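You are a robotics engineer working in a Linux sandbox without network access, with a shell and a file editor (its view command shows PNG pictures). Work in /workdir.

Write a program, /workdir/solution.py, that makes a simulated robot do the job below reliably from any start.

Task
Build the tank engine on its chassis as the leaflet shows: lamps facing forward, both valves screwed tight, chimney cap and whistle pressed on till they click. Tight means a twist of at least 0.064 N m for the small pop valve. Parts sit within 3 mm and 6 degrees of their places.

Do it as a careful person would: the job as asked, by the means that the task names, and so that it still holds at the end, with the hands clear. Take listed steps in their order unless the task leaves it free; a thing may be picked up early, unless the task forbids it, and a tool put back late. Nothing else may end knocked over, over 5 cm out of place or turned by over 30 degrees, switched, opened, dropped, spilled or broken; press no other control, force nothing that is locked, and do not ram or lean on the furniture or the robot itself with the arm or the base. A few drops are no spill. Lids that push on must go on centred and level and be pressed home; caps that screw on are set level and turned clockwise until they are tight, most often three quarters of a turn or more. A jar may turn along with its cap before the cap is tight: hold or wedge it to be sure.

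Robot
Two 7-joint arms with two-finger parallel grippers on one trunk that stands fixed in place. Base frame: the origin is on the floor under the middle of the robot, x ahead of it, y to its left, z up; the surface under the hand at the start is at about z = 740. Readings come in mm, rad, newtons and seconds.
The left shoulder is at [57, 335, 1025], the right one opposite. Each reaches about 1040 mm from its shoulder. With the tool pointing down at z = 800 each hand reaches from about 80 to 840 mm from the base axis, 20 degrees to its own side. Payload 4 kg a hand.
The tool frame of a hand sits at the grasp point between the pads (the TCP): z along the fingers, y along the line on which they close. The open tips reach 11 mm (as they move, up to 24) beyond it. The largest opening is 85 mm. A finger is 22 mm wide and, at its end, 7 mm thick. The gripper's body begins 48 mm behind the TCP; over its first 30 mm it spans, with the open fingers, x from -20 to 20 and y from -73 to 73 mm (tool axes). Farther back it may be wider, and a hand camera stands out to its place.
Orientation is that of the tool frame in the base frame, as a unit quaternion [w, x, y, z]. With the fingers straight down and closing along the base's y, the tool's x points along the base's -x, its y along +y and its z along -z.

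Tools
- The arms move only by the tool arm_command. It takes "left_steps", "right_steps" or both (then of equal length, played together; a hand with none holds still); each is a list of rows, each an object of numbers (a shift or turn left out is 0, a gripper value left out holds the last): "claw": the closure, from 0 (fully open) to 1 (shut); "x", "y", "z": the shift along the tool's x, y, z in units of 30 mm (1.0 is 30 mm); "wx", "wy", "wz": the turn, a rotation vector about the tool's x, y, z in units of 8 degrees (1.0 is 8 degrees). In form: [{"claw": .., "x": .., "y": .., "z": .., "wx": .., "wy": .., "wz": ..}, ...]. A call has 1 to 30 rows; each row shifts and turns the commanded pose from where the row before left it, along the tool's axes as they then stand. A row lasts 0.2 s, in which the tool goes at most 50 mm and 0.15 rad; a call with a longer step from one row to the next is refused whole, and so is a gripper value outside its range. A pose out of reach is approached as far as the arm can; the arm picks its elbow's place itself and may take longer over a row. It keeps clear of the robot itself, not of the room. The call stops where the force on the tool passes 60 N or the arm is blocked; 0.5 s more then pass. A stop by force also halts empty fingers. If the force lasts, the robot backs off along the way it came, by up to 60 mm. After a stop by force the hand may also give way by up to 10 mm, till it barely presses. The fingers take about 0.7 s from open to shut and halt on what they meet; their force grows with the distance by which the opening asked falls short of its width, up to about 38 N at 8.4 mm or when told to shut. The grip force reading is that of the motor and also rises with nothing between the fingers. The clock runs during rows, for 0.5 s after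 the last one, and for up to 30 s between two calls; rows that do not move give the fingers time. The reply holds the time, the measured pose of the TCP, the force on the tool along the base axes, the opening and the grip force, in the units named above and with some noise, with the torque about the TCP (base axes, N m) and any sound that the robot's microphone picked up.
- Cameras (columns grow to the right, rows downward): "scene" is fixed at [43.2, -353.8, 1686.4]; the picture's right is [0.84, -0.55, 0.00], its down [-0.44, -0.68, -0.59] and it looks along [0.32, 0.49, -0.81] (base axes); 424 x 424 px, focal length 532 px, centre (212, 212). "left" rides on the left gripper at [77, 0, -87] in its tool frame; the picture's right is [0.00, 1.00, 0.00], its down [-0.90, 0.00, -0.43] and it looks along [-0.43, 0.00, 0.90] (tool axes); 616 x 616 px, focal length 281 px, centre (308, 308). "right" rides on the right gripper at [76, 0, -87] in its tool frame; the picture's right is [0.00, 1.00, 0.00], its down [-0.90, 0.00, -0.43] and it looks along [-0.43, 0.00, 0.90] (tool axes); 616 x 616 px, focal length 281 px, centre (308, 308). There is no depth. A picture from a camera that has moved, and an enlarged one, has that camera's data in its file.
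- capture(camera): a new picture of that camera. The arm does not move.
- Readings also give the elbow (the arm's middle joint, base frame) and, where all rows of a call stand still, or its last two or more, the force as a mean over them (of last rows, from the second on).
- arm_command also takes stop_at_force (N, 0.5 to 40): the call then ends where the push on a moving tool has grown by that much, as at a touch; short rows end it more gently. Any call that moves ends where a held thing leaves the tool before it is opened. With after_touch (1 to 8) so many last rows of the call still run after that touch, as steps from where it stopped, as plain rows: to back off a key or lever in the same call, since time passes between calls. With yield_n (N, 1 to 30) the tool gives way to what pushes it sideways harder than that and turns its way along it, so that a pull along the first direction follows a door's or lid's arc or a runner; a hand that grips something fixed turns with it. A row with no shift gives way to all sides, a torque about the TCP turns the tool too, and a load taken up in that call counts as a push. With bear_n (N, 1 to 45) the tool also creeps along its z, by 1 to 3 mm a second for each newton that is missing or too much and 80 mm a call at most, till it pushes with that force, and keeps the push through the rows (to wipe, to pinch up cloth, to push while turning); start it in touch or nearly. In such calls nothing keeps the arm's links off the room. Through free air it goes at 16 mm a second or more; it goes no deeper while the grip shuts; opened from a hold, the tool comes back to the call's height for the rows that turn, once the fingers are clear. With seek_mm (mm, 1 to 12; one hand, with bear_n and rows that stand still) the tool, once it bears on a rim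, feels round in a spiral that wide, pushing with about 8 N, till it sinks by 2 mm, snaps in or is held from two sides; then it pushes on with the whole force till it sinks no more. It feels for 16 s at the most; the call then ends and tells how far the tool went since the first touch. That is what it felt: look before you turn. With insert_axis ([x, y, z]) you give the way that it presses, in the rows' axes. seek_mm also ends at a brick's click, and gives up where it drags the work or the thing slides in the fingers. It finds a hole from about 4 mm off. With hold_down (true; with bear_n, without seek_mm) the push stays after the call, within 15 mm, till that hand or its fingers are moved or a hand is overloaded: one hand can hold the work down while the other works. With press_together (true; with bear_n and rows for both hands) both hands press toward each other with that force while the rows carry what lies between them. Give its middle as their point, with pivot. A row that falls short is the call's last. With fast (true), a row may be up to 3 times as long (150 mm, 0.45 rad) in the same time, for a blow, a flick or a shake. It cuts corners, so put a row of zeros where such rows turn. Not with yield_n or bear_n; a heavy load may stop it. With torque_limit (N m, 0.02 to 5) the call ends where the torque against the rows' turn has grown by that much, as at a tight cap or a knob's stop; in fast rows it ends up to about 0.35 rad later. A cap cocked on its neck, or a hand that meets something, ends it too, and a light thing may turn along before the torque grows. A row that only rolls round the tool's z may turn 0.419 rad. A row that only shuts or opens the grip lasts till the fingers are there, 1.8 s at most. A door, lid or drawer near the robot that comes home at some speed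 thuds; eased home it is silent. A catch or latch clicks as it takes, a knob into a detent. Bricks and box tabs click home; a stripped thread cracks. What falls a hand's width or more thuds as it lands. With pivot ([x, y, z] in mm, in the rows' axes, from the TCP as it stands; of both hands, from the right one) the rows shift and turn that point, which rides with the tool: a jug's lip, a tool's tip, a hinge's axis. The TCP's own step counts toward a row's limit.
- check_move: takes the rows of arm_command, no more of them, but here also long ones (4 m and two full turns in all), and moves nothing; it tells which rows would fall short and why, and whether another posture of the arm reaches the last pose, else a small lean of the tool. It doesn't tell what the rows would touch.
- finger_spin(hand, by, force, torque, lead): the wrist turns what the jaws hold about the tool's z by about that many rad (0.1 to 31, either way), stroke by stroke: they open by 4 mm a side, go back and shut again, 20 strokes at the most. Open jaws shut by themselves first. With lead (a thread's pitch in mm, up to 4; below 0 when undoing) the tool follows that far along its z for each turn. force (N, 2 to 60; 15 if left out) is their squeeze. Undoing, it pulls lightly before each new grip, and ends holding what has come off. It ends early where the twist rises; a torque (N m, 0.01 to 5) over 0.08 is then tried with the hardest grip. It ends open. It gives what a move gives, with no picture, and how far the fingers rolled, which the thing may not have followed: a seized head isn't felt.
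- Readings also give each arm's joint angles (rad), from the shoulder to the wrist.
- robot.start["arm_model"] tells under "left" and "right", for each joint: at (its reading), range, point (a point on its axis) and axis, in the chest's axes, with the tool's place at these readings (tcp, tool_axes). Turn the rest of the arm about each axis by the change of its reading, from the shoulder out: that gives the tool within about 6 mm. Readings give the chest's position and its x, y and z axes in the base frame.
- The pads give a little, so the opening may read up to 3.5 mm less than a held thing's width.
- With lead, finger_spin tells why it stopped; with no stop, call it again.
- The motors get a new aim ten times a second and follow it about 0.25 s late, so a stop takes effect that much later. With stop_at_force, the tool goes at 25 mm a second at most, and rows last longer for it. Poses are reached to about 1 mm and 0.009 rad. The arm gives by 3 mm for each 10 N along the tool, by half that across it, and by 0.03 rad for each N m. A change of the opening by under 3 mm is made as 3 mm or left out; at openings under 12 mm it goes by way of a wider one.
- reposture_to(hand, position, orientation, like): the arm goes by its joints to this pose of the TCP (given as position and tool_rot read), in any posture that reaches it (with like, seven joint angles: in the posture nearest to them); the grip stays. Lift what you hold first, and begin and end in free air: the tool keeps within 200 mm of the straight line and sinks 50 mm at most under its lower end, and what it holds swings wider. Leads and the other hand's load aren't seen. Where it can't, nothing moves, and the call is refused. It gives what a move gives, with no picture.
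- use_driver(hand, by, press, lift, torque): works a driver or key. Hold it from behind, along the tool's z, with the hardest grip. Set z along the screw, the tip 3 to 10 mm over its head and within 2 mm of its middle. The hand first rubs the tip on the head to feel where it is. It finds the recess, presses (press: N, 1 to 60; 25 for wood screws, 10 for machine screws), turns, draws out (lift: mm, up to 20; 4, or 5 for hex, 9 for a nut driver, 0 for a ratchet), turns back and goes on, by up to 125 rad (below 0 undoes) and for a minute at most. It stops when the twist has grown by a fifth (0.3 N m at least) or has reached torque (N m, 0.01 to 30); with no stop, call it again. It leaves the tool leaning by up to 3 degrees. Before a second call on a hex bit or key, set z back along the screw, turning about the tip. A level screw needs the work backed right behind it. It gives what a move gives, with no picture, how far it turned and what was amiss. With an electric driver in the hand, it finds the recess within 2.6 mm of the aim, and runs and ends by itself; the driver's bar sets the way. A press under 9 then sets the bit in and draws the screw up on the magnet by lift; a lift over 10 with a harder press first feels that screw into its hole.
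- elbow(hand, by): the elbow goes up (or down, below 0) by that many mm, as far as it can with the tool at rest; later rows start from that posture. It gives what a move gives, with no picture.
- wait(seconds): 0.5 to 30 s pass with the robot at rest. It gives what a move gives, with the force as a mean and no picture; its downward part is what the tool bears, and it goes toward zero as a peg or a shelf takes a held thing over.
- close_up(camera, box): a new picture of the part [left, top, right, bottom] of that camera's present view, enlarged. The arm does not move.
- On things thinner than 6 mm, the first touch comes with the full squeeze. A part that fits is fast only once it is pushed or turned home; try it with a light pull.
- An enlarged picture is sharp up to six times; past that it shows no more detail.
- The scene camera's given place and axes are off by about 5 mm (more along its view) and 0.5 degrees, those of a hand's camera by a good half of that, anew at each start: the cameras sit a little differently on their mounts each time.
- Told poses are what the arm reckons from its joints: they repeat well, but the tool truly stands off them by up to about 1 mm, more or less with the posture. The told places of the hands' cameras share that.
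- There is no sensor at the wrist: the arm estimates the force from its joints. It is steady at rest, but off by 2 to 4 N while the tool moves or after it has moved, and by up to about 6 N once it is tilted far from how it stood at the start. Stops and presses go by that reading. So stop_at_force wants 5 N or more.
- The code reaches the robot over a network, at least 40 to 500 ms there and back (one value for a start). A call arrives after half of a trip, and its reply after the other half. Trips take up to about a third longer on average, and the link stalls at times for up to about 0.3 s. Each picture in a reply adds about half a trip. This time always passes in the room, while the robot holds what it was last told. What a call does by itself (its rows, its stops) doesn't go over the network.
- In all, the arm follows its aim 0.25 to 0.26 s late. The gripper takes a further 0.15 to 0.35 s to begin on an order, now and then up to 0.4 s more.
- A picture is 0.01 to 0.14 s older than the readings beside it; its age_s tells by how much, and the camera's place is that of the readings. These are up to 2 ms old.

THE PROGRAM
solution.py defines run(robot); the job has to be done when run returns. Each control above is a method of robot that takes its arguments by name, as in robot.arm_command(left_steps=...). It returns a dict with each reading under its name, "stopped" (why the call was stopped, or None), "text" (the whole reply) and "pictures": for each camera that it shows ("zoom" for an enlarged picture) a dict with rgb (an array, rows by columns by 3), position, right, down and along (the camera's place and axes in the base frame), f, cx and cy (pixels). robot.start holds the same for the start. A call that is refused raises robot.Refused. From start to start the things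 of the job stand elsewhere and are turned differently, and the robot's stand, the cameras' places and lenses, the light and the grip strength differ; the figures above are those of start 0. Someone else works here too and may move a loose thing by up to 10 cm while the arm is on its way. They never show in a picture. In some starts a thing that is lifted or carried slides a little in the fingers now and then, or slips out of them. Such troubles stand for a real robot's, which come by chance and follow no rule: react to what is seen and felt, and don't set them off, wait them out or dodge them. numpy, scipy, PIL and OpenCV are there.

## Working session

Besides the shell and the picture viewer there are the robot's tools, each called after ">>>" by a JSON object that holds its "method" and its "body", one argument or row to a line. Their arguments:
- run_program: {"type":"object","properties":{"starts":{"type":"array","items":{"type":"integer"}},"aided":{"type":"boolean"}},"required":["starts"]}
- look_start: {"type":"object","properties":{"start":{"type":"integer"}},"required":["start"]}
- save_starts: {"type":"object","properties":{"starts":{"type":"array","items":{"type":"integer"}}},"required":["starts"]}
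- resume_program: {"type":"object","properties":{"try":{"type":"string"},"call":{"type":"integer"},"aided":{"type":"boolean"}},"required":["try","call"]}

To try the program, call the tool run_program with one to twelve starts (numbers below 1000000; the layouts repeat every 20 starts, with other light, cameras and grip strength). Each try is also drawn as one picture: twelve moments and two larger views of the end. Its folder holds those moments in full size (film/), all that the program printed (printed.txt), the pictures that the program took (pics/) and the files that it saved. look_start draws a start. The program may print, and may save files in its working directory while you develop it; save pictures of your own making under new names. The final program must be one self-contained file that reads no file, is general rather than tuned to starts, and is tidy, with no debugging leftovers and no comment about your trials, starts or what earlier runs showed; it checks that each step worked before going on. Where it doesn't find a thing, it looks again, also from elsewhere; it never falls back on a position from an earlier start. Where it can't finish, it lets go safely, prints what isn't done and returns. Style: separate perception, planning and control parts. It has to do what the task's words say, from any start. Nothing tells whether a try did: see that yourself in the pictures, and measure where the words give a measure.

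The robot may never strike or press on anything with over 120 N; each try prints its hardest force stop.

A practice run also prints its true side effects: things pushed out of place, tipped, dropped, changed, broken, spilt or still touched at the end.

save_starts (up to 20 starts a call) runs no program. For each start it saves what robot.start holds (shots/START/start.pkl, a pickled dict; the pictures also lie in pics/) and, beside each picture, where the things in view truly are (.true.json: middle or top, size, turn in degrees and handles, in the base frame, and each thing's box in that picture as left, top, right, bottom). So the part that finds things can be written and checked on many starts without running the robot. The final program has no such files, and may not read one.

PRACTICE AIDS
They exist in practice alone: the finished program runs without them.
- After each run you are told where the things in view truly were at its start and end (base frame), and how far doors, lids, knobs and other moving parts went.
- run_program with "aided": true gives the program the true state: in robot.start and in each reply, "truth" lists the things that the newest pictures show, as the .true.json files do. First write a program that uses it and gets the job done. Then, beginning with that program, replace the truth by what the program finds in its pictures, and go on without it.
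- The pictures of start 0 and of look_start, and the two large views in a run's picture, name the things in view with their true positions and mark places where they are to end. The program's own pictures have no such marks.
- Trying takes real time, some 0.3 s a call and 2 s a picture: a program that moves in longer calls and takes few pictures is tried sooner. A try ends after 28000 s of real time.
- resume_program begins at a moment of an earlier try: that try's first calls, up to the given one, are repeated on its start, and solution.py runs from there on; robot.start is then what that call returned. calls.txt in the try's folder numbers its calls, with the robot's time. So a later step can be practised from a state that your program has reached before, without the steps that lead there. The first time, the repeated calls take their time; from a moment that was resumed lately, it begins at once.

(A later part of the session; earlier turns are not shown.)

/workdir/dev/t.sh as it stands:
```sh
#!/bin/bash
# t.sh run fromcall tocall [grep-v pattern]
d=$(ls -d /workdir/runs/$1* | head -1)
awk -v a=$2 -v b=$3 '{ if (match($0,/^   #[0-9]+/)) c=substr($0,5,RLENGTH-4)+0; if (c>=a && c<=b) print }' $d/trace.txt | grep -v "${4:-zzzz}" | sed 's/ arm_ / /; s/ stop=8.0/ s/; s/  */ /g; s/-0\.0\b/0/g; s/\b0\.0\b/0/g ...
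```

```bash
cd /workdir; cat src/d_planning.py
```

```text
# ======================================================================================
# Planning
# ======================================================================================

SHOULDERS = {'left': np.array([57.0, 335.0, 1025.0]), 'right': np.array([57.0, -335.0, 1025.0])}
UPPER_ARM, FOREARM, WRIST_TO_TCP = 421.0, 314.0, 309.4
CAMERA_SPOT = np.array([77.0, 0.0, -87.0])
PLAY = 4.0          # room at each side of a part between the fingers when they are set to take or leave it
STOPOVER_COST = 25.0
STRAY = 100.0       # how far someone else may move a loose thing
HOVER = 30.0        # a held part is measured this far above the first touch with its place


def arm_shape(side, tools):
    """For an array of tool poses: the reach to the wrist, the bend of the wrist and the roll of the last joint."""
    outward = 1 if side == 'left' else -1
    line = tools[..., :3, 3] - WRIST_TO_TCP * tools[..., :3, 2] - SHOULDERS[side]
    reach, way = np.linalg.norm(line, axis=-1), unit(line)
    along = np.minimum((reach ** 2 + UPPER_ARM ** 2 - FOREARM ** 2) / (2 * reach), UPPER_ARM - 1)
    swivel = np.radians(np.clip(14 - 0.5 * outward * np.degrees(np.arctan2(way[..., 1], way[..., 0])), 0, 45))[..., None]
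    across = unit(np.cross(Z, way))
    lift = np.cos(swivel) * np.cross(way, across) + np.sin(swivel) * outward * across
    forearm = unit(line - along[..., None] * way - np.sqrt(UPPER_ARM ** 2 - along ** 2)[..., None] * lift)
    x, y, z = np.moveaxis(np.einsum('...i,...ij->...j', forearm, tools[..., :3, :3]), -1, 0)
    return reach, np.degrees(np.arccos(np.clip(z, -1, 1))), np.degrees(np.arctan2(-y, x))


def strain(side, tools):
    """A cost for how awkward tool poses are for an arm; infinite where it surely cannot take them."""
    reach, bend, roll = arm_shape(side, tools)
    lean = np.degrees(np.arccos(np.clip(-tools[..., 2, 2], -1, 1)))
    cost = 0.15 * lean + 0.25 * np.maximum(lean - 45, 0) + 0.02 * abs(roll) + 0.5 * np.maximum(abs(roll) - 140, 0) \
        + 0.4 * np.maximum(reach - 670, 0) + 0.2 * np.maximum(330 - reach, 0) \
        + 1.0 * np.maximum(bend - 100, 0) + 1.0 * np.maximum(35 - bend, 0)
    return np.where((reach > 722) | (reach < 270) | (bend > 115) | (bend < 15) | (lean > 92) | (abs(roll) > 168), np.inf, cost)


def tool_pose(position, yaw, lean=0.0):
    """The tool pointing down, turned by yaw, and leaning about its y so that the camera comes over the TCP."""
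    return shift(*position) @ turn(Z, yaw) @ DOWN @ turn(Y, -lean)


def viewpoint(spot, heading, slant, distance):
    """The tool pose at which the camera is so far from a spot and looks at it along the tool, slanting toward the heading."""
    return tool_pose(spot, heading, slant) @ shift(*(-CAMERA_SPOT - Z * distance))


def blend(start, end, fractions, long_way=False):
    """Poses between two: the tool's z swings straight, while it turns about the vertical the short or the long way."""
    tilts = [rotation_vector(swing(-Z, T[:3, 2])[:3, :3]) for T in (start, end)]
    yaws = [yaw_of(swing(T[:3, 2], -Z) @ T @ DOWN) for T in (start, end)]
    change = (yaws[1] - yaws[0] + 180) % 360 - 180
    change -= 360 * np.sign(change) * long_way
    t = np.asarray(fractions, float)[:, None]
    turns = Rotation.from_rotvec(tilts[0] * (1 - t) + tilts[1] * t) * Rotation.from_rotvec(np.radians(yaws[0] + change * t) * Z)
    return np.array([pose(R @ DOWN[:3, :3], p) for R, p in zip(turns.as_matrix(), start[:3, 3] * (1 - t) + end[:3, 3] * t)])


@lru_cache(maxsize=None)
def hand_planes(inner, outer):
    """The planes of one finger's pieces and of the hand's body, as an array of pieces by six sides by (normal, offset)."""
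    pieces, planes = hand_pieces(inner, outer), []
    for skin in pieces[:3] + pieces[6:]:
        mesh = Mesh(skin)
        planes.append(np.column_stack([mesh.normals, mesh.offsets])[[0, 4, 5, 6, 7, 8]])
    return np.array(planes, np.float32)


@lru_cache(maxsize=None)
def hand_mesh(inner, outer):
    return Mesh(*hand_pieces(inner, outer))


@lru_cache(maxsize=None)
def hand_corners(width):
    """The corners of the hand as it opens from a part of this width, each with a one appended."""
    corners = hand_mesh(width, opening(width)).corners
    corners = corners[ConvexHull(corners).vertices]
    return np.column_stack([corners, np.ones(len(corners))])


def clearance(points, tool, inner, outer):
    """The room between the hand and the nearest of the points, up to 6 mm; below zero if one lies inside."""
    local = (points - tool[:3, 3].astype(np.float32)) @ tool[:3, :3].astype(np.float32)
    local[:, 1] = abs(local[:, 1])
    local = local[(local[:, 2] < 31) & (local[:, 1] < 80) & ((abs(local[:, 0]) < 26) | (local[:, 2] < -44))]
    if not len(local):
        return 6.0
    planes = hand_planes(inner, outer)
    gaps = planes[..., :3].reshape(-1, 3) @ local.T - planes[..., 3].reshape(-1, 1)
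    return min(6.0, float(gaps.reshape(len(planes), 6, -1).max(1).min()))


def cloud(bodies, centre, overhangs=True):
    """Points on the bodies round a centre, closer together near it. What lies under an overhang counts as taken."""
    points = [np.zeros((0, 3))]
    for mesh, T in bodies:
        for spacing, low, high in [(2.0, 0, 55), (5.0, 55, 330)]:
            if np.linalg.norm(apply(T, mesh.middle) - centre) < mesh.radius + high and (mesh.radius < 230 or low):
                spots, faces = mesh.surface(spacing)
                spots = apply(T, spots[mesh.normals[faces] @ T[2, :3] > -0.9])
                distance = np.linalg.norm(spots - centre, axis=1)
                points.append(spots[(distance < high) & ((distance >= low) | (mesh.radius >= 230))])
    points = np.concatenate(points)
    if overhangs and len(points):
        cells = np.floor(points[:, :2] / 3).astype(int) @ [1, 4096]
        order = np.argsort(-points[:, 2])
        tops = points[order[np.unique(cells[order], return_index=True)[1]]]
        points = np.concatenate([points] + [tops - Z * drop for drop in (15, 30, 45, 62, 80)])
    return points[points[:, 2] > centre[2] - 70].astype(np.float32)


class Scene:
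    """What stands where."""

    def __init__(self):
        self.board = self.chassis = None
        self.things = []
        self.refused = []       # (side, tool pose) that turned out to be out of reach

    def bodies(self, *without):
        return [thing.body for thing in self.things if thing not in without]

    def known(self, *without):
        return [thing for thing in [self.board] + self.things if thing and not thing.lost and thing not in without]

    def loose(self, kind):
        return [thing for thing in self.known() if thing.kind is kind and thing.seat is None]

    def missing(self):
        kinds = [thing.kind for thing in self.known()]
        return [kind for kind in (CHASSIS,) + LOOSE_KINDS for _ in range(kind.count - kinds.count(kind))]

    def note(self, found):
        """Takes in a thing that has been found. It stands for the nearest lost one of its kind, if there is any."""
        lost = [thing for thing in self.things if thing.kind is found.kind and thing.lost]
        thing = min(lost, key=lambda thing: np.linalg.norm(thing.middle - found.middle), default=found)
        self.things += [] if lost else [found]
        self.shift(thing, found.pose)
        thing.lost = False
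        for seat in LEAFLET:
            if seat.kind is thing.kind and self.holder(seat.on) and not self.holder(seat.name) \
                    and any(is_at(seat.kind, thing.pose, shift(z=up) @ self.place_of(seat)) for up in (0, seat.drop)):
                self.put(thing, seat)

    def put(self, thing, seat):
        thing.pose = nearest_match(thing.kind, thing.pose, self.place_of(seat))
        thing.seat, thing.fast = seat, seat.joint == 'loose'

    def lose(self, thing):
        """Notes that a thing is not where it was thought to be, and with it whatever was put on it."""
        for other in self.things:
            if other.seat and thing is not self.chassis and self.holder(other.seat.on) is thing:
                self.lose(other)
        thing.lost, thing.fallen, thing.seat, thing.fast = True, thing.fallen or bool(thing.seat), None, False

    def shift(self, thing, T):
        """Gives a thing a new pose; what is seated on it goes along."""
        change, thing.pose = T @ inverse(thing.pose), T
        for other in self.things:
            if other.seat and self.holder(other.seat.on) is thing:
                self.shift(other, change @ other.pose)

    def holder(self, name):
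        """The thing that has been put on the seat of this name."""
        return self.chassis if name == 'chassis' else next((t for t in self.things if t.seat and t.seat.name == name), None)

    def place_of(self, seat):
        return self.holder(seat.on).pose @ shift(*seat.at)

    def inset(self, points):
        """How far points lie inside the board's outline."""
        if self.board is None:
            return np.full(points.shape[:-1], np.inf)
        local = (points[..., :2] - self.board.pose[:2, 3]) @ self.board.pose[:2, :2]
        return (BOARD.mesh.high[:2] - abs(local)).min(-1)

    def ground(self, points):
        return np.where(self.inset(points) > 0, BOARD_TOP, TABLE_TOP)

    def rim(self):
        """Points along the board's upper edge."""
        corners = apply(self.board.pose, rectangle(*BOARD.mesh.high))
        return np.concatenate([np.linspace(a, b, 400) for a, b in zip(corners, np.roll(corners, 1, 0))])

    def heights(self, *without, margin=0):
        return HeightMap(self, self.bodies(*without), margin)

    def wary_heights(self, *without):
        """The heights with room for each loose thing to have been moved."""
        heights = self.heights(*without, margin=8)
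        loose = [thing for kind in LOOSE_KINDS for thing in self.loose(kind) if thing not in without]
        for thing in loose:
            near = np.linalg.norm(heights.spots() - thing.middle[:2], axis=-1) < thing.kind.mesh.radius + STRAY
            heights.cells[near] = np.maximum(heights.cells[near], apply(thing.pose, thing.kind.mesh.corners)[:, 2].max())
        return heights


class HeightMap:
    """The height of whatever stands at or near each spot. Well off the board there are other people's things."""
    CELL, CORNER, SHAPE = 4.0, np.array([-200.0, -900.0]), (330, 480)

    def __init__(self, scene, bodies, margin):
        spots = self.spots()
        if scene.board is None:
            self.cells = np.full(self.SHAPE, TABLE_TOP + 200, np.float32)
        else:
            beyond = abs(spots[..., 1] - scene.board.pose[1, 3]) - BOARD.mesh.high[1]
            self.cells = (scene.ground(spots) + np.where(beyond > 75, 80, 0)).astype(np.float32)
        for mesh, T in bodies:
            points = apply(T, mesh.surface(4.0)[0])
            np.maximum.at(self.cells, self.index(points), points[:, 2])
        size = 2 * round(margin / self.CELL) + 3
        self.cells = cv2.dilate(self.cells, cv2.getStructuringElement(cv2.MORPH_ELLIPSE, (size, size)))

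    def spots(self):
        return self.CORNER + self.CELL * (np.moveaxis(np.indices(self.SHAPE), 0, -1) + 0.5)

    def index(self, points):
        cells = np.clip((points[..., :2] - self.CORNER) / self.CELL, 0, np.array(self.SHAPE) - 1).astype(int)
        return cells[..., 0], cells[..., 1]

    def at(self, points):
        return self.cells[self.index(points)]

    def lift_for(self, points, tools, room):
        """How far each tool pose must rise for the points, given in the tool frame, to pass with so much room."""
        placed = np.einsum('nij,mj->nmi', tools[:, :3, :3], points) + tools[:, None, :3, 3]
        return np.maximum((self.at(placed) + room - placed[..., 2]).max(1), 0)


def hand_points(gap):
    return hand_mesh(round(gap), round(gap)).surface(14.0)[0]


def route(side, start, end, roll, heights, points):
    """Ways for the tool from start to end, as lists of legs: straight up, across over everything, straight down.

    The way on which the last joint, now at `roll`, keeps further from its stops comes first.
    """
    ways = []
    for long_way in (False, True):
        fractions = np.linspace(0, 1, 41)
        path = blend(start, end, fractions, long_way)
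        lifts = heights.lift_for(points, path, 16)
        level = path[:, 2, 3] + lifts
        top = level.argmax()
        level = np.concatenate([np.maximum.accumulate(level[:top]), np.maximum.accumulate(level[top:][::-1])[::-1]])
        sloped = np.maximum(level[None] - 0.7 * np.linalg.norm(path[:, None, :2, 3] - path[None, :, :2, 3], axis=2), 0)
        path[:, 2, 3] = sloped.max(1)
        rolls = np.unwrap(arm_shape(side, path)[2], period=360)
        rolls += 360 * round((roll - rolls[0]) / 360)
        ways.append((abs(rolls[-1]), [[path[0]], list(path[1:]), [end]]))
    return [legs for _, legs in sorted(ways, key=lambda way: way[0])]


Grips = namedtuple('Grips', 'poses widths costs')


@lru_cache(maxsize=None)
def grips(kind):
    """The ways to hold a part, as tool poses in its frame, with a cost for how poorly each holds."""
    found, heft = [], max(0.3, kind.mesh.radius / 120)
    for pinch in kind.pinches:
        axis, half = np.eye(3)[pinch.axis], np.array(pinch.half, float) * (1 - np.eye(3)[pinch.axis])
        ticks = [np.linspace(-h, h, int(min(h * 1.4, 40)) * 2 + 1) for h in half]
        patch = np.stack(np.meshgrid(*ticks), -1).reshape(-1, 3) + pinch.middle
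        size = min(2 * np.linalg.norm(half), 16)
        signs = (1, -1) if kind.folds == 1 or pinch.axis == 2 else (1,)
        leans = [0] if kind.folds == 0 and pinch.axis == 2 else range(0, 360, 15)
        for sign, lean in itertools.product(signs, leans):
            z = apply(turn(axis, lean), X if pinch.axis == 2 else -Z)
            axes = np.column_stack([np.cross(sign * axis, z), sign * axis, z])
            flat = (patch - pinch.middle) @ axes
            span = flat[:, 0].max() + 8
            for aside in np.linspace(-span, span, 2 * min(int(span / 2.5), 9) + 1):
                column = np.flatnonzero(abs(flat[:, 0] - aside) <= 10.5)
                for bite in (3, 4.5, 6, 7, 8, 10, 12.5, 15, 18, 22, 27) if len(column) else ():
                    tip = flat[column, 2].min() + bite
                    held = column[flat[column, 2] <= tip]
                    inset = np.minimum(tip - flat[held, 2], 11 - abs(flat[held, 0] - aside)).max()
                    extent = np.linalg.norm(np.ptp(flat[held], axis=0))
                    lever = (patch[held].mean(0) - kind.mesh.middle) * [1, 1, 0.15]
                    cost = pinch.penalty + 0.9 * max(size - extent, 0) + 1.4 * max(7 - inset, 0) ** 2 + heft * np.linalg.norm(lever) \
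                        + 0.1 * abs(bite - 15) + 0.2 * max(abs(aside) - span + 16, 0) * (abs(aside) > 1)
                    origin = pinch.middle + axes @ [aside, 0, tip - finger_tip(pinch.width)]
                    if inset >= 2.5:
                        found.append((pose(axes, origin), round(pinch.width, 1), cost))
    return Grips(*map(np.array, zip(*found)))


def spins(kind, step=15):
    """The turns about its z after which a part is as it was."""
    return np.array([turn(Z, angle) for angle in range(0, 360, 360 // kind.folds if kind.folds else step)])


def nearest_match(kind, T, place):
    """The pose that is as good as the place for this kind of part and needs the least turn from T."""
    if kind.folds == 0:
        return pose(swing(T[:3, 2], place[:3, 2])[:3, :3] @ T[:3, :3], place[:3, 3])
    return max(place @ spins(kind), key=lambda match: np.trace(match[:3, :3].T @ T[:3, :3]))


def is_at(kind, T, place, shift_limit=2.2, turn_limit=4.5):
    error = difference(T, nearest_match(kind, T, place))
    return np.linalg.norm(error[:3]) < shift_limit and math.degrees(np.linalg.norm(error[3:])) < turn_limit


def opening(width, play=PLAY):
    return min(round(width + 2 * play, 1), FULL_GAP)


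Hold = namedtuple('Hold', 'cost tool play')


class Site:
    """A pose at which a thing is to be taken or left, with what is in the hand's way there."""

    def __init__(self, scene, thing, T, ignored=()):
        self.scene, self.thing, self.kind, self.ignored = scene, thing, thing.kind, ignored
        self.pose, self.poses = T, T @ spins(thing.kind)
        self.centre = apply(T, self.kind.mesh.middle)
        self.floors = {}

    @cached_property
    def others(self):
        rim = self.scene.rim()
        return np.concatenate([cloud(self.scene.bodies(self.thing, *self.ignored), self.centre),
                               rim[np.linalg.norm(rim - self.centre, axis=1) < 200].astype(np.float32)])

    @cached_property
    def own(self):
        return [cloud([(self.kind.mesh, self.pose)], self.centre, overhangs) for overhangs in (False, True)]

    def floor_costs(self, side):
        """For each grip and each turn of the part, the share of the cost that is quick to reckon."""
        if side not in self.floors:
            options = grips(self.kind)
            upward = np.einsum('sj,gjk->gsk', self.poses[:, 2], options.poses)
            lowest = np.zeros(upward.shape[:2])
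            for width in np.unique(options.widths):
                rows = options.widths == width
                lowest[rows] = (upward[rows] @ hand_corners(width).T).min(-1)
            ground = TABLE_TOP if self.scene.inset(self.centre) < 50 else BOARD_TOP
            rows, columns = np.nonzero((upward[..., 2] < 0.035) & (lowest > ground + 0.9))
            tools = self.poses[columns] @ options.poses[rows]
            slant = np.degrees(np.arccos(tools[:, 2, :3] @ unit(CAMERA_SPOT - 20 * Z)))
            costs = strain(side, tools) + 0.7 * np.maximum(slant - 58, 0)
            for other_side, tool in self.scene.refused:
                if other_side == side and np.linalg.norm(tool[:3, 3] - self.centre) < self.kind.mesh.radius + 30:
                    costs[np.einsum('nij,ij->n', tools[:, :3, :3], tool[:3, :3]) > 2.8] = np.inf
            self.floors[side] = np.full(lowest.shape, np.inf)
            self.floors[side][rows, columns] = costs
        return self.floors[side]

    def blind(self, tool):
        """Whether something stands between the camera, raised for a look, and the part's foot."""
        eye, foot = apply(tool, CAMERA_SPOT) + Z * (HOVER + 8), self.centre - Z * 0.2 * self.kind.mesh.high[2]
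        way, offsets = unit(eye - foot), self.others[::3] - foot
        along = offsets @ way
        beside = np.linalg.norm(offsets - along[:, None] * way, axis=1)
        return bool(((beside < 5) & (along > self.kind.mesh.radius * 0.7) & (along < np.linalg.norm(eye - foot))
                     & (np.linalg.norm(offsets[:, :2], axis=1) > 14)).any())

    def headroom(self, tool, width):
        """The room between the hand and the board or the table."""
        corners = hand_corners(width) @ tool[:3].T
        return (corners[:, 2] - self.scene.ground(corners)).min()

    def best_hold(self, grip, width, floor, limit=np.inf):
        """The cheapest turn of the part for this grip, or None."""
        best = None
        for index in np.argsort(floor):
            if floor[index] >= limit:
                break
            tool = self.poses[index] @ grip
            headroom = self.headroom(tool, width)
            for play, extra in [(PLAY, 0), (2.5, 4)] if headroom > 0.9 else ():
                room = clearance(self.others, tool, width, opening(width, play))
                cost = floor[index] + extra + 3.5 * max(4.5 - room, 0) ** 1.5 + 3 * max(2.5 - headroom, 0)
                if room > 0.7 and cost < limit and clearance(self.own[1], tool, *[opening(width, play)] * 2) > 0.7:
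                    cost += 12 * self.blind(tool)
                    if cost < limit:
                        best, limit = Hold(cost, tool, play), cost
                if room > 3 or room < -2:
                    break
        return best

    def fits(self, grip, width):
        """Whether the shut fingers meet the part with their pads alone."""
        return clearance(self.own[0], self.pose @ grip, width + 1.5, width + 1.5) > -0.1


Move = namedtuple('Move', 'cost thing side width take leave target')


def lower_bounds(source, target, side):
    return grips(source.kind).costs + source.floor_costs(side).min(1) + target.floor_costs(side).min(1)


def best_move(source, target, limit=150.0, budget=1200):
    """The cheapest way for one of the arms to take a part at one site and leave it at another, or None."""
    options, best = grips(source.kind), None
    queue = [(bound, side, i) for side in SHOULDERS for i, bound in enumerate(lower_bounds(source, target, side)) if bound < limit]
    queue.sort()
    thinned = queue[:budget // 2] + queue[budget // 2::max(1, 2 * len(queue) // budget)]
    for bound, side, i in thinned:
        if bound >= limit - 1:
            break
        grip, width = options.poses[i], options.widths[i]
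        here, there = source.floor_costs(side)[i], target.floor_costs(side)[i]
        take = source.best_hold(grip, width, here, limit - options.costs[i] - there.min())
        leave = take and source.fits(grip, width) and target.best_hold(grip, width, there, limit - options.costs[i] - take.cost)
        if leave:
            limit = options.costs[i] + take.cost + leave.cost
            best = Move(limit, source.thing, side, width, take, leave, target)
    return best


def free_spots(scene, thing, count=3):
    """Roomy spots on the board, well apart, that are not far from the thing or from the engine."""
    heights = scene.heights(thing)
    spots = heights.spots()
    room = cv2.distanceTransform((heights.cells < BOARD_TOP + 1).astype(np.uint8), cv2.DIST_L2, 5) * heights.CELL
    radius = np.linalg.norm(thing.kind.mesh.high[:2] - thing.kind.mesh.middle[:2])
    worth = np.minimum(room - radius, 60) - 0.03 * (np.linalg.norm(spots - thing.middle[:2], axis=-1)
                                                    + np.linalg.norm(spots - scene.chassis.middle[:2], axis=-1))
    worth[(room < radius + 8) | (scene.inset(spots) < radius + 25)] = -np.inf
    result = []
    while len(result) < count and np.isfinite(worth.max()):
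        result.append(spots[np.unravel_index(worth.argmax(), worth.shape)])
        worth[np.linalg.norm(spots - result[-1], axis=-1) < 90] = -np.inf
    return result


def stopovers(scene, thing):
    """Sites at which a thing could be set down on its way: upright, or lying as it does or on another side."""
    kind = thing.kind
    upright = kind.standing and thing.pose[2, 2] > 0.8
    for spot in free_spots(scene, thing):
        for R in [np.eye(3)] if upright else rests(kind):
            if R[2, 2] > -0.5:
                T = pose(R, -R @ kind.mesh.middle)
                T[2, 3] -= footing(kind, T)
                span = 360 if R[2, 2] < 0.5 else 360 // kind.folds if kind.folds else 1
                for yaw in range(0, span, 45):
                    yield Site(scene, thing, shift(*spot, BOARD_TOP) @ turn(Z, yaw) @ T)


def next_move(scene, seat):
    """What to do next toward filling a seat: a move there, or to a stopover, or of a neighbour that is in the way."""
    best, limit = None, 150.0
    pairs = [(Site(scene, thing, thing.pose), Site(scene, thing, shift(z=seat.drop) @ scene.place_of(seat)))
             for thing in scene.loose(seat.kind)]
    for source, target in pairs:
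        move = best_move(source, target, limit)
        if move:
            best, limit = move, move.cost
    for source, target in pairs if limit > STOPOVER_COST + 20 else ():
        bounds = [(sum(min(lower_bounds(a, b, side).min() for side in SHOULDERS) for a, b in [(source, site), (site, target)]), site)
                  for site in stopovers(scene, source.thing)]
        for bound, site in sorted(bounds, key=lambda pair: pair[0])[:8]:
            toll = STOPOVER_COST * (1 + source.thing.stopovers)
            second = bound + toll < limit and best_move(site, target, limit - toll, 400)
            first = second and best_move(source, site, limit - toll - second.cost, 800)
            if first:
                best, limit = first, first.cost + second.cost + toll
    return best
```

```bash
cd /workdir; sed -n '95,210p' src/b_kit.py
```

```text
BOARD = Kind('board', Mesh(block(165, 400, 0, 9.98, WOOD), block(10, 55, 9.98, BOARD_TOP - TABLE_TOP, PAPER, x=-151)))
CARD = Kind('leaflet', Mesh(moved(turn(Y, 30) @ shift(1), block(1, 211, 0, 301, PAPER))))
CHASSIS = Kind('chassis', chassis_mesh())
RACK = Kind('rack', Mesh(block(42.6, 13.1, 0, 10, BEECH), *[moved(shift(x), lathe([(4.7, 10.02), (0, 10.02)], BROWN))
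                                                           for x in (-22.5, 22.5)]), folds=2)
TANK = Kind('side tank', Mesh(block(62, 12.8, 0, 40, GREEN, radius=1.2, socket=8),
                              moved(shift(44), lathe([(6, 40), (6, 44.5), (4.8, 47), (0, 47)], BRASS))),
            box_pinches(62, 13, 0, 40, penalties=(None, 0, 12)), count=2)
BOILER = Kind('boiler', boiler_mesh(), (Pinch(1, 54, (-5, 0, 46), (22, 0, 0)), Pinch(0, 20, (26, 0, 82), (0, 0, 6), 25)))
SMOKEBOX = Kind('smokebox', smokebox_mesh(), (Pinch(1, 58, (0, 0, 46), (22, 0, 0)), Pinch(0, 50, (1, 0, 46), (0, 15, 15), 12)))
VALVE = Kind('valve', Mesh(lathe([(0, 0), (3, 0), (3.7, 0.7), (3.7, 8)], BRASS), rod(8.15, 8, 20.05, BRASS, 6),
                           lathe([(5.45, 20.05), (4.45, 23.15), (5.45, 29.05), (1.1, 29.05), (1.1, 33.05), (0, 33.05)], BRASS)),
             (turned_pinch(8.1, 8, 20), end_pinch(33, 1)), folds=0, count=2, standing=False)
LID = Kind('filler lid', Mesh(lathe([(0, 8), (6.5, 8), (6.5, 0), (8.95, 0), (8.95, 10), (7, 11.2), (3.5, 11.8), (0, 12)], BRASS)),
           (turned_pinch(9, 0, 10), end_pinch(12, 6)), folds=0, count=2)
DOME = Kind('dome cover', Mesh(lathe([(0, 19), (10.5, 19), (10.5, 0), (17.05, 0), (17.05, 0.8), (14.45, 5.5), (14.45, 19.8),
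                                      (13.7, 23.6), (11.7, 27), (8.5, 29.8), (4.5, 31.5), (0, 32.1)], BRASS)),
            (turned_pinch(14.5, 5, 20),), folds=0)
CHIMNEY = Kind('chimney', Mesh(lathe([(0, 11), (6.5, 11), (6.5, 0), (13.05, 0), (13.05, 0.4), (10.05, 5.3), (10.05, 29.9), (7, 29.9),
                                      (7, 34.8), (6, 36), (4.95, 36), (4.95, 24), (0, 24)], [ROUGH] * 2 + [BLACK] * 8 + [ROUGH] * 2)),
               (turned_pinch(10, 5, 30), end_pinch(36, 5)), folds=0)
CAP = Kind('chimney cap', Mesh(lathe([(7.2, 0), (10.15, 0), (10.15, 5.8), (12.55, 8.5), (10.05, 10.45), (10.05, 12.25), (7.2, 12.25),
                                      (7.2, 0)], COPPER)),
           (turned_pinch(12.5, 5, 11), end_pinch(12, 9)), folds=0)
BUNKER = Kind('bunker', Mesh(walls(22, 54, 50, 43)), box_pinches(22, 54, 0, 50), folds=2)
COAL = Kind('coal', Mesh(block(18.4, 50.4, 0, 6, BLACK), block(10, 35, 6, 19, ROUGH)),
            box_pinches(10, 35, 6, 19, penalties=(0, 10, None)) + box_pinches(18.4, 50.4, 0, 6, penalties=(10, None, None)), folds=2)
CAB = Kind('cab', cab_mesh(), box_pinches(28, 54, 0, 88), folds=2)
ROOF = Kind('roof', roof_mesh(), box_pinches(12, 11, 19, 29, -10, (4, 0, None)) + box_pinches(30, 40, 8, 15, 0, (6, None, None)))
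WHISTLE = Kind('whistle', Mesh(lathe([(0, 7), (2.75, 7), (2.75, 0), (6.45, 0), (6.45, 7.05), (3.5, 7.05), (3.5, 10), (6.1, 10),
                                      (6.1, 21.05), (3.55, 23.65), (1.5, 23.65), (1.5, 26.05), (0, 26.05)], [ROUGH] * 2 + [BRASS] * 10)),
               (turned_pinch(6.3, 1, 21), end_pinch(26, 1.5)), folds=0)
LAMP = Kind('lamp', lamp_mesh(), box_pinches(7, 7, 0, 19, penalties=(None, 0, None)) + (Pinch(0, 16, (1, 0, 11), (0, 5, 5), 8),), count=2)
SANDBOX = Kind('sandbox', Mesh(block(12.1, 9.1, 0.6, 18.7, GREEN, radius=1.2, socket=8),
                               lathe([(5, 18.7), (5, 21.5), (4.5, 22), (0, 22)], BRASS)),
               box_pinches(12, 9, 0, 19, penalties=(0, 0, None)), folds=2, count=2)
LOOSE_KINDS = (BOILER, CAB, BUNKER, TANK, SMOKEBOX, ROOF, COAL, RACK, CHIMNEY, DOME, SANDBOX, CAP, LAMP, VALVE, WHISTLE, LID)

# A place on the engine: what goes there, on which earlier place, where on it, over what depth
# the two engage, how the part is made fast, and how far short of home the fingers may have to let it go.
Seat = namedtuple('Seat', 'name kind on at depth joint drop', defaults=['loose', 0.0])
LEAFLET = (
    Seat('left side tank', TANK, 'chassis', (0, 42, FOOTPLATE), 7),
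    Seat('right side tank', TANK, 'chassis', (0, -42, FOOTPLATE), 7),
    Seat('boiler', BOILER, 'chassis', (19.5, 0, FOOTPLATE), 7, drop=5.0),
    Seat('smokebox', SMOKEBOX, 'chassis', (126, 0, FOOTPLATE), 7),
    Seat('rear valve', VALVE, 'boiler', (-62.5, 0, 74), 8, 'screw', 4.2),
    Seat('front valve', VALVE, 'boiler', (-22.5, 0, 74), 8, 'screw', 4.2),
    Seat('left filler lid', LID, 'left side tank', (44, 0, 40), 7),
    Seat('right filler lid', LID, 'right side tank', (44, 0, 40), 7),
    Seat('dome cover', DOME, 'boiler', (26, 0, 74), 18),
    Seat('chimney', CHIMNEY, 'smokebox', (0, 0, 76), 10),
    Seat('chimney cap', CAP, 'chimney', (0, 0, 30), 6, 'click'),
    Seat('bunker', BUNKER, 'chassis', (-145, 0, FOOTPLATE), 7),
    Seat('coal', COAL, 'bunker', (0, 0, 43), 7),
    Seat('cab', CAB, 'chassis', (-93, 0, FOOTPLATE), 7),
    Seat('roof', ROOF, 'cab', (0, 0, 80), 8),
    Seat('whistle', WHISTLE, 'roof', (20, 0, 19.9), 8, 'click'),
    Seat('left lamp', LAMP, 'chassis', (162, 42, FOOTPLATE), 7),
    Seat('right lamp', LAMP, 'chassis', (162, -42, FOOTPLATE), 7),
    Seat('left sandbox', SANDBOX, 'chassis', (116, 44, FOOTPLATE), 7),
    Seat('right sandbox', SANDBOX, 'chassis', (116, -44, FOOTPLATE), 7),
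)

FULL_GAP = 85.0
VALVE_FLATS = 14.1
DOWN = pose(np.diag([-1.0, 1.0, -1.0]))


def finger_tip(gap):
    """How far the fingers reach beyond the TCP at this opening."""
    return math.sqrt(57.5 ** 2 - (gap / 2 - 5.7) ** 2) - 33


@lru_cache(maxsize=None)
def hand_pieces(inner, outer):
    """The hand as six-sided convex pieces in the tool frame, its fingers swept from one opening to the other."""
    def piece(*sections):
        return loft([[(x1, y1, z), (x0, y1, z), (x0, y0, z), (x1, y0, z)] for z, x0, x1, y0, y1 in sections], BLACK)

    a, b, tip, high = inner / 2, outer / 2, max(finger_tip(inner), finger_tip(outer)), finger_tip(outer)
    finger = [piece((high - 38, -11, 11, a, b + 7.5), (tip, -11, 11, a, b + 7.5)),
              piece((high - 45, -13.5, 13.5, a + 1, b + 31), (high - 3, -7.5, 7.5, a + 6, b + 13.5)),
              piece((-80, -19.5, 19.5, 6, 72), (tip - 39, -19.5, 19.5, a + 0.5, b + 30))]
    body = [piece((-80, -38, 38, -42, 42), (-50, -21, 21, -17, 17)), piece((-360, -47, 47, -47, 47), (-80, -38, 38, -44, 44)),
            piece((-112, -62, -30, -22, 22), (-68, -62, -30, -22, 22)), piece((-180, 30, 88, -47, 47), (-143, 30, 88, -47, 47))]
    camera = piece((-125, 40, 103, -17, 17), (-78, 60, 96, -17, 17))
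    return finger + [moved(turn(Z, 180), skin) for skin in finger] + body + [camera]


@lru_cache(maxsize=None)
def finger_mesh(gap):
    """The part of the hand that its own camera sees."""
    return Mesh(*hand_pieces(gap, gap)[:8])


@dataclass(eq=False)
class Thing:
    kind: Kind
    pose: np.ndarray
    seat: Seat = None       # where on the engine it has been put
    fast: bool = False      # whether it has been seen or felt to be home there
    lost: bool = False      # whether it has failed to show at this pose
    stopovers: int = 0      # how often it has been set down on its way
    presses: int = 0        # how often it has been pressed down to its seat
    fallen: bool = False    # whether it may have tumbled since it was laid out

    @property
    def middle(self):
        return apply(self.pose, self.kind.mesh.middle)

    @property
    def body(self):
        return self.kind.mesh, self.pose
```

```bash
cd /workdir; head -30 runs/021_start1/printed.txt; dev/t.sh 021_start1 428 446; echo; dev/t.sh 021_start1 556 587
```

```text
#98   PUT left side tank [-0.1  0.5 -0.3]
#120   PUT right side tank [-0.   1.1  0.4]
#145   PUT boiler [-0.4  0.3  0.1]
#168   PUT smokebox [ 0.8  0.4 55.2]
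#175   PUT smokebox [-0.2 -0.5  0.1]
#199   PUT rear valve [-0.2 -0.3  3.6]
#214   SPIN False 1.8
#217   SPIN True 0.7
#226   LAGS [0.  0.5 1.2 4.5] 14.4
#243 front valve: the fingers did not close on the valve
#279   PUT front valve [-0.3  0.1  3.8]
#295   SPIN False 2.3
#298   SPIN True 0.7
#307   LAGS [0.  0.5 1.3 3.3] 14.4
#328   PUT left filler lid [0.  0.2 0.2]
#351   PUT right filler lid [-0.   0.2 -0. ]
#376   PUT dome cover [-0.1  0.  -0.1]
#401   PUT chimney [-0.3  0.3 -0.6]
#425   PUT chimney cap [ 0.4 -0.2  0.4]
#440   PRESS True 1 -1.8
#441 chimney cap: the right arm did not arrive (it fell short)
#476   PUT bunker [ 0.   0.1 -0.3]
#499   PUT coal [0.3 0.3 0.6]
#521   PUT cab [-0.3 -0.1 -1.2]
#543   PUT roof [-0.1  0.4  0.1]
#567   PUT whistle [0.2 0.  0.8]
#583   PRESS False 1 -4.7
#597   PRESS False 0 -4.8
#611   PRESS False 0 -4.8
#625   PRESS False 0 -4.6
 #430 r n1 t906 [466.1 74.7 1007.1] F [1 0 -2] q g 33.1 0.1 
 #431 r n6 t908 [466.0 74.4 1007.2] F [0 -0 -2] q[0.5 0.8 -0.8 1.0 0.5 1.5 0.5] g 45.2 0.2 
 fit[147] measure chimney cap [89] at [465.8 72.8 930.1] d [0.5 -0.2 1.5] [0 0.1 0] sup 0.90 n362 
 #433 r n1 t910 [466.0 74.4 1007.2] F [1 -1 -2] q g 0 33.5 
 #434 r n1 t911 [466.0 74.4 1007.2] F [1 -1 -2] q g 0 33.1 
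 #435 r n6 s t913 [466.3 74.3 985.7] F [-1 0 -0] q g 0 33.6 
 #436 r n2 s t914 [466.4 74.5 977.9] F [-0 -0 -1] q g 0 33.5 
 #437 r n2 s t915 [466.6 73.8 972.2] F [-1 -0 -2] q g 0 33.9 
 #438 r n7 s t918 [466.3 74.3 965.0] F [0 0 1] q g 0 31.7 row 7: TOUCH 
 #439 r n10 bear=40.0 t920 [466.2 75.0 963.3] F [-4 -7 40] q g 0 32.2 {'heard': 'snap'}
 #440 r n4 t922 [466.1 75.1 963.5] F [-2 -1 18] q g 0 32.3 
** PRESS True 1 -1.8
 #441 r n3 t923 [466.7 74.2 997.3] F [-0 1 -3] q g 0 33.9 
** chimney cap: the right arm did not arrive (it fell short)
 #443 r n16 t928 [328.2 -558.1 1080.1] F [1 1 0] q[-0.8 0.1 -0.1 1.6 0 1.4 0.4] g 0 33.2 
 #445 l n13 t932 [369.8 204.4 964.2] F [-1 -0 0] q[-0.1 0 -0.3 2.2 -0.4 0.7 1.1] g 84.7 0 

 #556 r n2 s t1102 [355.5 -67.7 780.6] F [1 -1 1] q g 20.5 0.1 
 #557 r n2 s t1103 [355.7 -67.7 776.2] F [1 -1 1] q g 20.5 0 
 read whistle [342.9 -92.8 755.7] yaw 64 tilt 90 s0.83 g0.84 m1.25 
 fit[207] confirm whistle [110] at [342.9 -92.7 755.9] d [0.1 0.1 0.2] [0 0 0] sup 0.77 n341 
 #559 r n1 t1105 [355.8 -67.7 776.5] F [1 -1 1] q g 12.9 37.6 
 #561 r n19 t1112 [446.5 303.1 987.1] F [0 0 -4] q[1.6 1.0 0.5 1.7 -1.0 -1.0 0.1] g 12.9 37.5 
 fit[208] fitted whistle [111] at [464.3 312.4 960.9] d [0.9 0.5 0.2] [0.7 -1.2 0] sup 0.71 n521 
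 fit[209] seen_place roof [111] at [464.3 291.8 903.0] d [0.2 -0.2 0] [0 0 -0.6] sup 0.73 n248 
 #563 r n1 t1114 [447.3 302.0 986.6] F [-1 2 -3] q g 12.9 37.8 
 #564 r n4 s t1115 [447.2 302.1 974.3] F [-0 1 -3] q g 12.9 37.5 
 #565 r n2 s t1117 [447.9 302.9 966.0] F [1 1 -2] q g 12.9 37.1 
 #566 r n2 s t1118 [447.3 302.7 961.3] F [-0 0 -3] q g 12.9 37.3 
 #567 r n9 s t1120 [447.5 302.7 950.5] F [0 1 5] q g 12.9 37.8 
** PUT whistle [0.2 0. 0.8]
 #568 r n1 t1122 [447.5 302.7 950.3] F [0 1 -1] q g 20.9 0 
 #569 r n3 t1124 [447.0 302.9 990.1] F [-0 1 -3] q g 20.9 0 
 fit[211] measure whistle [112] at [463.8 311.9 924.6] d [-0.7 -0.1 -0.3] [-0.4 0.2 0] sup 0.81 n325 
 pres astray whistle 1.22
== [20] whistle call 570
 #572 r n21 t1131 [328.7 -558.4 1078.4] F [2 0 -2] q[1.5 -0.9 1.1 1.7 -2.4 -1.8 2.4] g 20.9 0.1 
 #574 l n11 t1135 [464.4 313.6 1015.6] F [0 -1 -1] q[-0.6 0.4 -0.8 1.6 0.3 1.3 1.2] g 45.2 0.3 
 fit[212] measure whistle [113] at [465.2 311.8 924.7] d [1.1 -0.2 1.7] [-0.4 -0.1 0] sup 0.76 n355 
 #576 l n1 t1137 [464.2 313.5 1015.6] F [1 -1 -2] q g 0 33.8 
 #577 l n1 t1139 [461.4 311.3 1015.4] F [1 0 -0] q g 0 33.7 
 #578 l n6 s t1141 [461.5 311.5 992.7] F [0 0 2] q g 0 33.6 
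 #579 l n2 s t1142 [461.7 311.6 986.6] F [0 1 1] q g 0 33.7 
 #580 l n2 s t1143 [461.1 312.2 980.3] F [1 0 1] q g 0 33.5 
 #581 l n7 s t1145 [462.4 311.6 970.2] F [1 0 4] q g 0 31.8 
 #582 l n10 bear=40.0 t1148 [462.8 311.2 968.6] F [-6 2 39] q g 0 31.8 {'heard': 'snap'}
 #583 l n4 t1150 [463.6 312.0 969.1] F [-0 -0 7] q g 0 31.9 
** PRESS False 1 -4.7
 #584 l n3 t1151 [462.1 311.7 1010.5] F [-0 -1 -2] q g 0 34.2 
 #585 l n1 t1153 [462.2 311.7 1010.5] F [-0 -1 -2] q g 45.2 0.2 
 fit[214] measure whistle [114] at [465.7 311.2 924.5] d [0 -0.7 -0.5] [-0.9 0 0] sup 0.71 n340 
 pres astray whistle 1.02
== [21] whistle call 586
```

```bash
cd /workdir; dev/t.sh 021_start1 546 553; echo; dev/t.sh 021_start1 838 880 | cut -c1-170; grep -c refused runs/021_start1/trace.txt; sed -n '853,870p' runs/021_start1/calls.txt
```

```text
 #548 l n11 t1092 [350.3 659.0 1080.6] F [0 -0 -0] q[-1.2 0.3 -0.4 1.4 0.1 1.5 1.0] g 30.0 0.1 
 #552 r n14 t1096 [356.5 -67.8 818.8] F [3 0 0] q[0.3 0.6 -0.6 2.0 0.5 0.7 -0.1] g 20.5 0.2 
 read whistle [343.1 -92.8 755.5] yaw 64 tilt 90 s0.80 g0.87 m1.24 
 fit[206] confirm whistle [109] at [343.2 -92.8 755.6] d [0 0 0.1] [0 0 0.1] sup 0.76 n331 

 #838 l n4 t1502 [465.4 309.8 968.7] F [-3 0 10] q g 0 31.9 
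** PRESS False 0 -4.9
 #839 l n3 t1503 [465.2 310.0 1009.2] F [-0 1 -3] q g 0 34.4 
 #840 l n1 t1505 [465.3 310.0 1009.2] F [0 1 -3] q g 45.2 0 
 fit[268] measure whistle [150] at [468.8 309.1 925.9] d [3.4 -1.2 0.9] [-2.6 -1.0 0] sup 0.46 n337 
 pres astray whistle 0.75
 #843 l n10 t1509 [369.7 369.1 1018.2] F [2 1 -1] q[-0.8 -0.1 -0.3 2.1 -0.4 1.0 1.2] g 85.1 0 
 #846 l n9 t1512 [367.7 254.3 1017.3] F [1 1 -1] q[-1.3 -0.6 -1.1 2.1 -0.5 1.0 -0.2] g 85.1 0 
 #849 l n11 t1516 [349.1 660.1 1079.6] F [0 1 -2] q[-1.4 0.5 -0.9 1.4 0.4 1.5 -0.5] g 85.1 0.1 
 #850 repo l n0 posi=[349.1, 660.1, 1079.6] orie=[0.001, 0.866, 0.499, -0.002] like=[0.094, 0.129, -0.257, 1.51, 0.033, 1.508, -0.515] t1520 [348.8 660.1 1079.4] F [-1 -0
 #852 l n26 t1527 [544.4 396.0 1018.4] F [1 1 -1] q[-0.5 0.7 -0.5 1.0 0 1.7 2.4] g 85.1 0 
 fit[270] measure whistle [151, 152, 153] at [468.9 310.9 922.2] d [2.9 0 -2.8] [-0.3 0.3 0] sup 0.68 n1440 
 pres astray whistle 1.05
** The whistle is not on its seat.
 #855 l n12 t1534 [359.9 430.6 965.5] F [4 -2 -1] q[-0.9 0.1 -0.2 2.1 -0.5 1.0 1.8] g 85.1 0.1 
 #858 l n8 t1537 [349.8 660.1 1079.7] F [-0 -0 -2] q[-0.9 0.3 -0.1 1.4 0 1.5 1.9] g 85.1 0 
** whistle: reposture_to was refused: it found no way there; nothing moved
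== [39] whistle call 858
 #860 l n19 t1543 [473.0 -90.9 962.7] F [0 1 0] q[0.5 0.8 -0.6 1.0 0.5 1.4 1.5] g 85.1 0 
 #863 l n13 t1547 [553.9 -63.0 962.0] F [-1 0 -1] q[0.6 0.9 -0.3 0.8 0.2 1.5 0.3] g 85.1 0.1 
 #866 l n5 t1550 [555.3 68.0 962.4] F [-1 -1 -3] q g 85.1 0.1 
 #869 l n6 t1553 [407.5 78.0 973.2] F [2 1 -0] q[0.3 0.4 -0.5 1.7 0.2 1.1 0.7] g 85.1 0.1 
 #872 l n5 t1556 [407.3 208.8 961.2] F [1 1 -0] q g 85.1 0 
 #875 l n6 t1560 [593.2 209.4 961.6] F [-1 -0 -2] q[0 0.7 -0.4 1.2 0.3 1.3 1.2] g 85.1 0 
 #878 l n6 t1563 [554.8 329.6 961.8] F [1 -1 -2] q[-0.2 0.5 -0.3 1.4 0.2 1.2 0.9] g 85.1 0.2 
1
853 1527.0 s close_up
854 1530.9 s check_move
855 1534.1 s arm_command
856 1534.4 s close_up
857 1534.9 s check_move
858 1537.3 s arm_command
859 1537.9 s check_move
860 1543.2 s arm_command
861 1543.5 s close_up
862 1544.0 s check_move
863 1547.3 s arm_command
864 1547.6 s close_up
865 1548.1 s check_move
866 1550.0 s arm_command
867 1550.2 s close_up
868 1550.8 s check_move
869 1552.9 s arm_command
870 1553.2 s close_up
```

```bash
cd /workdir; dev/t.sh 021_start1 163 169 | cut -c1-170; echo; dev/t.sh 021_start1 228 275 'pres\| read [a-uw-z]' | cut -c1-170
```

```text
 #164 r n29 t263 [465.3 71.8 950.9] F [2 0 -2] q[0.6 0.7 -0.4 1.1 0.3 1.3 0.6] g 57.8 35.7 
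 fit[28] fitted smokebox [38] at [464.9 74.4 900.8] d [0.3 0.8 0] [0 0.4 -0.1] sup 0.53 n294 
 fit[29] fitted smokebox [38] at [465.1 74.6 901.0] d [0.5 1.0 0.3] [-0.1 0.3 -0.1] sup 0.56 n293 
 fit[30] fitted smokebox [38] at [464.5 68.2 901.3] d [-0.1 3.2 0.3] [4.4 0.4 0.1] sup 0.24 n306 
 fit[31] fitted smokebox [38] at [464.5 81.7 903.1] d [-0.1 -0.3 0.5] [-0.9 0.2 0] sup 0.22 n273 
 fit[32] fitted smokebox [38] at [465.2 74.6 900.9] d [0.6 1.0 6.2] [-0.1 0.2 0] sup 0.55 n295 
 fit[33] fitted smokebox [38] at [464.4 70.9 894.6] d [-0.3 5.9 -0.4] [6.1 -0.2 0] sup 0.22 n295 
 fit[34] fitted smokebox [38] at [464.4 80.0 901.2] d [-0.1 -2.0 4.6] [-3.7 0.4 -0.1] sup 0.27 n278 
 fit[35] seen_place chassis [38] at [465.0 199.3 749.9] d [0.5 -0.1 0] [0 0 -0.2] sup 0.81 n138 
 #166 r n1 t264 [465.3 70.3 951.6] F [1 0 -3] q g 57.8 36.0 
 #167 r n14 s t267 [465.9 70.9 928.3] F [2 0 -2] q g 57.8 35.8 row 9: TOUCH 
 #168 r n8 stop=14.0 t269 [466.1 70.7 927.9] F [1 0 -2] q g 57.8 35.9 row 4: TOUCH 
** PUT smokebox [ 0.8 0.4 55.2]
 #169 r n4 t270 [464.6 70.5 951.5] F [1 -1 -5] q g 57.8 35.9 
 fit[36] fitted smokebox [39] at [464.5 73.8 901.3] d [0.3 1.6 -0.1] [0.7 0.3 0] sup 0.55 n298 
 fit[37] fitted smokebox [39] at [464.6 73.9 901.1] d [0.5 1.7 -0.2] [0.9 0.2 0] sup 0.55 n302 
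 fit[38] fitted smokebox [39] at [464.0 66.9 901.8] d [-0.1 3.3 0.2] [4.3 0.3 -0.2] sup 0.25 n305 
 fit[39] fitted smokebox [39] at [463.9 81.5 903.0] d [-0.2 0.9 -0.1] [0.2 0.1 0.1] sup 0.22 n281 
 fit[40] fitted smokebox [39] at [464.6 73.9 901.1] d [0.5 1.7 5.7] [0.9 0.2 0] sup 0.55 n303 
 fit[41] fitted smokebox [39] at [464.0 66.9 895.8] d [-0.1 3.2 0.2] [4.0 0.1 -0.1] sup 0.19 n289 
 fit[42] fitted smokebox [39] at [464.0 80.2 900.9] d [-0.1 -0.4 3.7] [-2.1 0.2 -0.1] sup 0.20 n289 
 fit[43] seen_place chassis [39] at [464.9 199.2 749.8] d [0.4 -0.2 0] [0 0 -0.2] sup 0.81 n142 

 #228 l n3 t473 [464.9 242.2 979.8] F [1 -1 -3] q g 23.9 0 
== [6] front valve call 228
 plan valve right cost 72 w 16.2 take[22 p2.5 yaw 35 lean 15] leave[23 p4.0 yaw -165 lean 75] tip [2.8 0 19.0] to [465 202 918] 1.5s
 #230 l n12 t479 [350.2 659.1 1080.5] F [0 0 -0] q[-1.1 0.3 -0.3 1.4 0.1 1.5 1.5] g 23.9 0.1 
 #234 r n30 t486 [485.8 -104.0 847.8] F [-0 0 -1] q[0.3 0.5 -0.2 1.9 0.2 0.5 2.7] g 21.7 0.1 
 #235 r n5 t488 [503.3 -52.7 821.5] F [0 1 0] q g 21.7 0.1 
 read valve [523.1 -39.1 756.0] yaw -145 tilt 90 s0.91 g0.95 m1.38 
 fit[67] confirm valve [52] at [523.1 -39.1 756.0] d [0 0 0] [0 0 0] sup 0.88 n640 
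 #237 r n1 t490 [502.7 -52.1 821.0] F [1 1 0] q g 21.7 0 
 #238 r n8 s t492 [502.8 -52.5 790.1] F [-0 2 -0] q g 21.7 0.1 
 #239 r n2 s t493 [502.8 -51.9 782.8] F [-1 1 -0] q g 21.7 0 
 #240 r n2 s t494 [502.6 -51.5 777.2] F [-1 0 0] q g 21.7 0.2 
 read valve [523.2 -39.2 756.1] yaw -145 tilt 90 s0.87 g0.83 m1.28 
 fit[68] confirm valve [53] at [523.1 -39.3 756.2] d [-0.1 -0.1 0.1] [0 0 0] sup 0.84 n324 
 #242 r n1 t497 [504.0 -52.3 782.6] F [-4 -0 7] q g 10.3 16.4 
 #243 r n1 t499 [504.7 -52.1 786.2] F [-0 1 -2] q g 20.9 0 
** front valve: the fingers did not close on the valve
 #245 r n22 t504 [329.3 -558.6 1079.4] F [2 2 1] q[-0.7 0.1 0.1 1.6 0 1.4 2.0] g 20.9 0.1 
 #247 l n15 t509 [529.7 114.6 965.0] F [2 -1 -1] q[-0.2 0.6 -0.7 1.5 0 1.1 1.3] g 85.1 0.1 
 #250 l n7 t513 [421.2 88.0 964.7] F [2 1 -2] q[0 0.2 -0.6 2.0 -0.1 0.6 0.6] g 85.1 0 
 #253 l n15 t517 [349.4 659.7 1081.3] F [0 -0 0] q[-0.8 0.3 0.1 1.4 0 1.5 0.6] g 85.1 0.1 
 #255 r n12 t522 [598.8 -183.7 964.4] F [0 -1 -0] q[-0.1 0.8 -0.3 1.0 -0.1 1.5 2.0] g 85.1 0 
 fit[71] measure smokebox [54, 55] at [465.0 73.5 821.9] d [0.4 0.5 -0.4] [0.2 -0.3 -0.2] sup 0.67 n535 
find[2] views 54-56 of 0 NOT [] leads [] 1s
== [7] front valve call 256
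 plan valve right cost 74 w 16.2 take[24 p2.5 yaw 35 lean 15] leave[23 p4.0 yaw -165 lean 75] tip [2.8 0 19.0] to [465 202 918] 2.0s
 #260 r n15 t532 [503.1 -52.2 838.8] F [0 -0 -1] q[0.3 0.6 -0.4 1.8 0.5 0.5 2.7] g 20.9 0 
 #261 r n4 s t534 [503.6 -52.3 821.1] F [1 -0 -0] q g 20.9 0.1 
 read valve [525.3 -38.2 756.0] yaw -145 tilt 90 s0.90 g0.93 m1.37 
 fit[82] confirm valve [57] at [525.3 -38.2 756.0] d [0 0 0] [0 0 0] sup 0.87 n639 
 #263 r n1 t535 [505.0 -50.7 821.2] F [0 -0 -1] q g 20.9 0 
 #264 r n8 s t538 [505.1 -51.1 790.7] F [-0 -0 -1] q g 20.9 0.1 
 #265 r n2 s t539 [505.2 -51.0 783.4] F [-1 1 -1] q g 20.9 0.1 
 #266 r n2 s t540 [505.5 -51.6 776.3] F [-1 2 -0] q g 20.9 0.1 
 read valve [525.5 -38.2 756.1] yaw -145 tilt 90 s0.87 g0.82 m1.28 
 fit[83] confirm valve [58] at [525.5 -38.3 756.2] d [-0.1 -0.1 0.1] [0 0 -0.1] sup 0.83 n324 
 #268 r n1 t542 [505.3 -51.2 776.6] F [-1 2 -1] q g 16.0 38.4 
 #270 r n30 t552 [448.2 186.0 959.0] F [-1 0 -3] q[1.3 0.8 -0.1 1.8 1.9 1.1 -2.4] g 16.0 37.5 
 #271 r n2 t553 [444.8 198.8 964.0] F [-0 2 -4] q g 16.0 38.2 
 fit[84] fitted valve [59] at [465.8 203.2 939.0] d [2.5 0.5 0.5] [0.8 -3.1 0] sup 0.54 n500 
 fit[85] fitted valve [59] at [464.4 202.8 940.7] d [1.1 0.1 2.2] [0.1 -0.7 0] sup 0.88 n528 
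 fit[86] fitted valve [59] at [456.0 200.6 940.7] d [-2.2 -0.7 2.9] [-1.7 6.3 -0.1] sup 0.46 n574 
 fit[87] fitted valve [59] at [464.5 202.9 940.7] d [-3.7 -1.2 0.2] [-3.6 12.6 0] sup 0.88 n527 
 fit[88] fitted valve [59] at [461.5 202.1 930.4] d [-1.8 -0.6 -2.1] [-0.8 3.1 0] sup 0.35 n515 
 fit[89] fitted valve [59] at [459.0 201.4 930.7] d [0.9 0.1 -1.1] [0.7 -2.8 0] sup 0.36 n524 
 fit[90] fitted valve [59] at [470.8 204.6 936.5] d [2.6 0.6 2.0] [1.7 -6.3 0] sup 0.49 n430 
 fit[91] seen_place boiler [59] at [464.3 179.3 822.8] d [-0.3 -0.5 0] [0 0 0] sup 0.60 n68 
 #273 r n2 t555 [445.0 197.9 957.9] F [-0 2 -3] q g 16.0 37.4 
 fit[92] fitted valve [60] at [464.4 202.5 934.4] d [0 0.6 0] [0 0.1 0.2] sup 0.87 n529 
 fit[93] seen_place boiler [60] at [464.3 179.5 822.8] d [-0.3 -0.3 0] [0 0 0] sup 0.55 n66 
 #275 r n1 t556 [444.3 197.3 957.7] F [-0 2 -3] q g 16.0 37.9 
```

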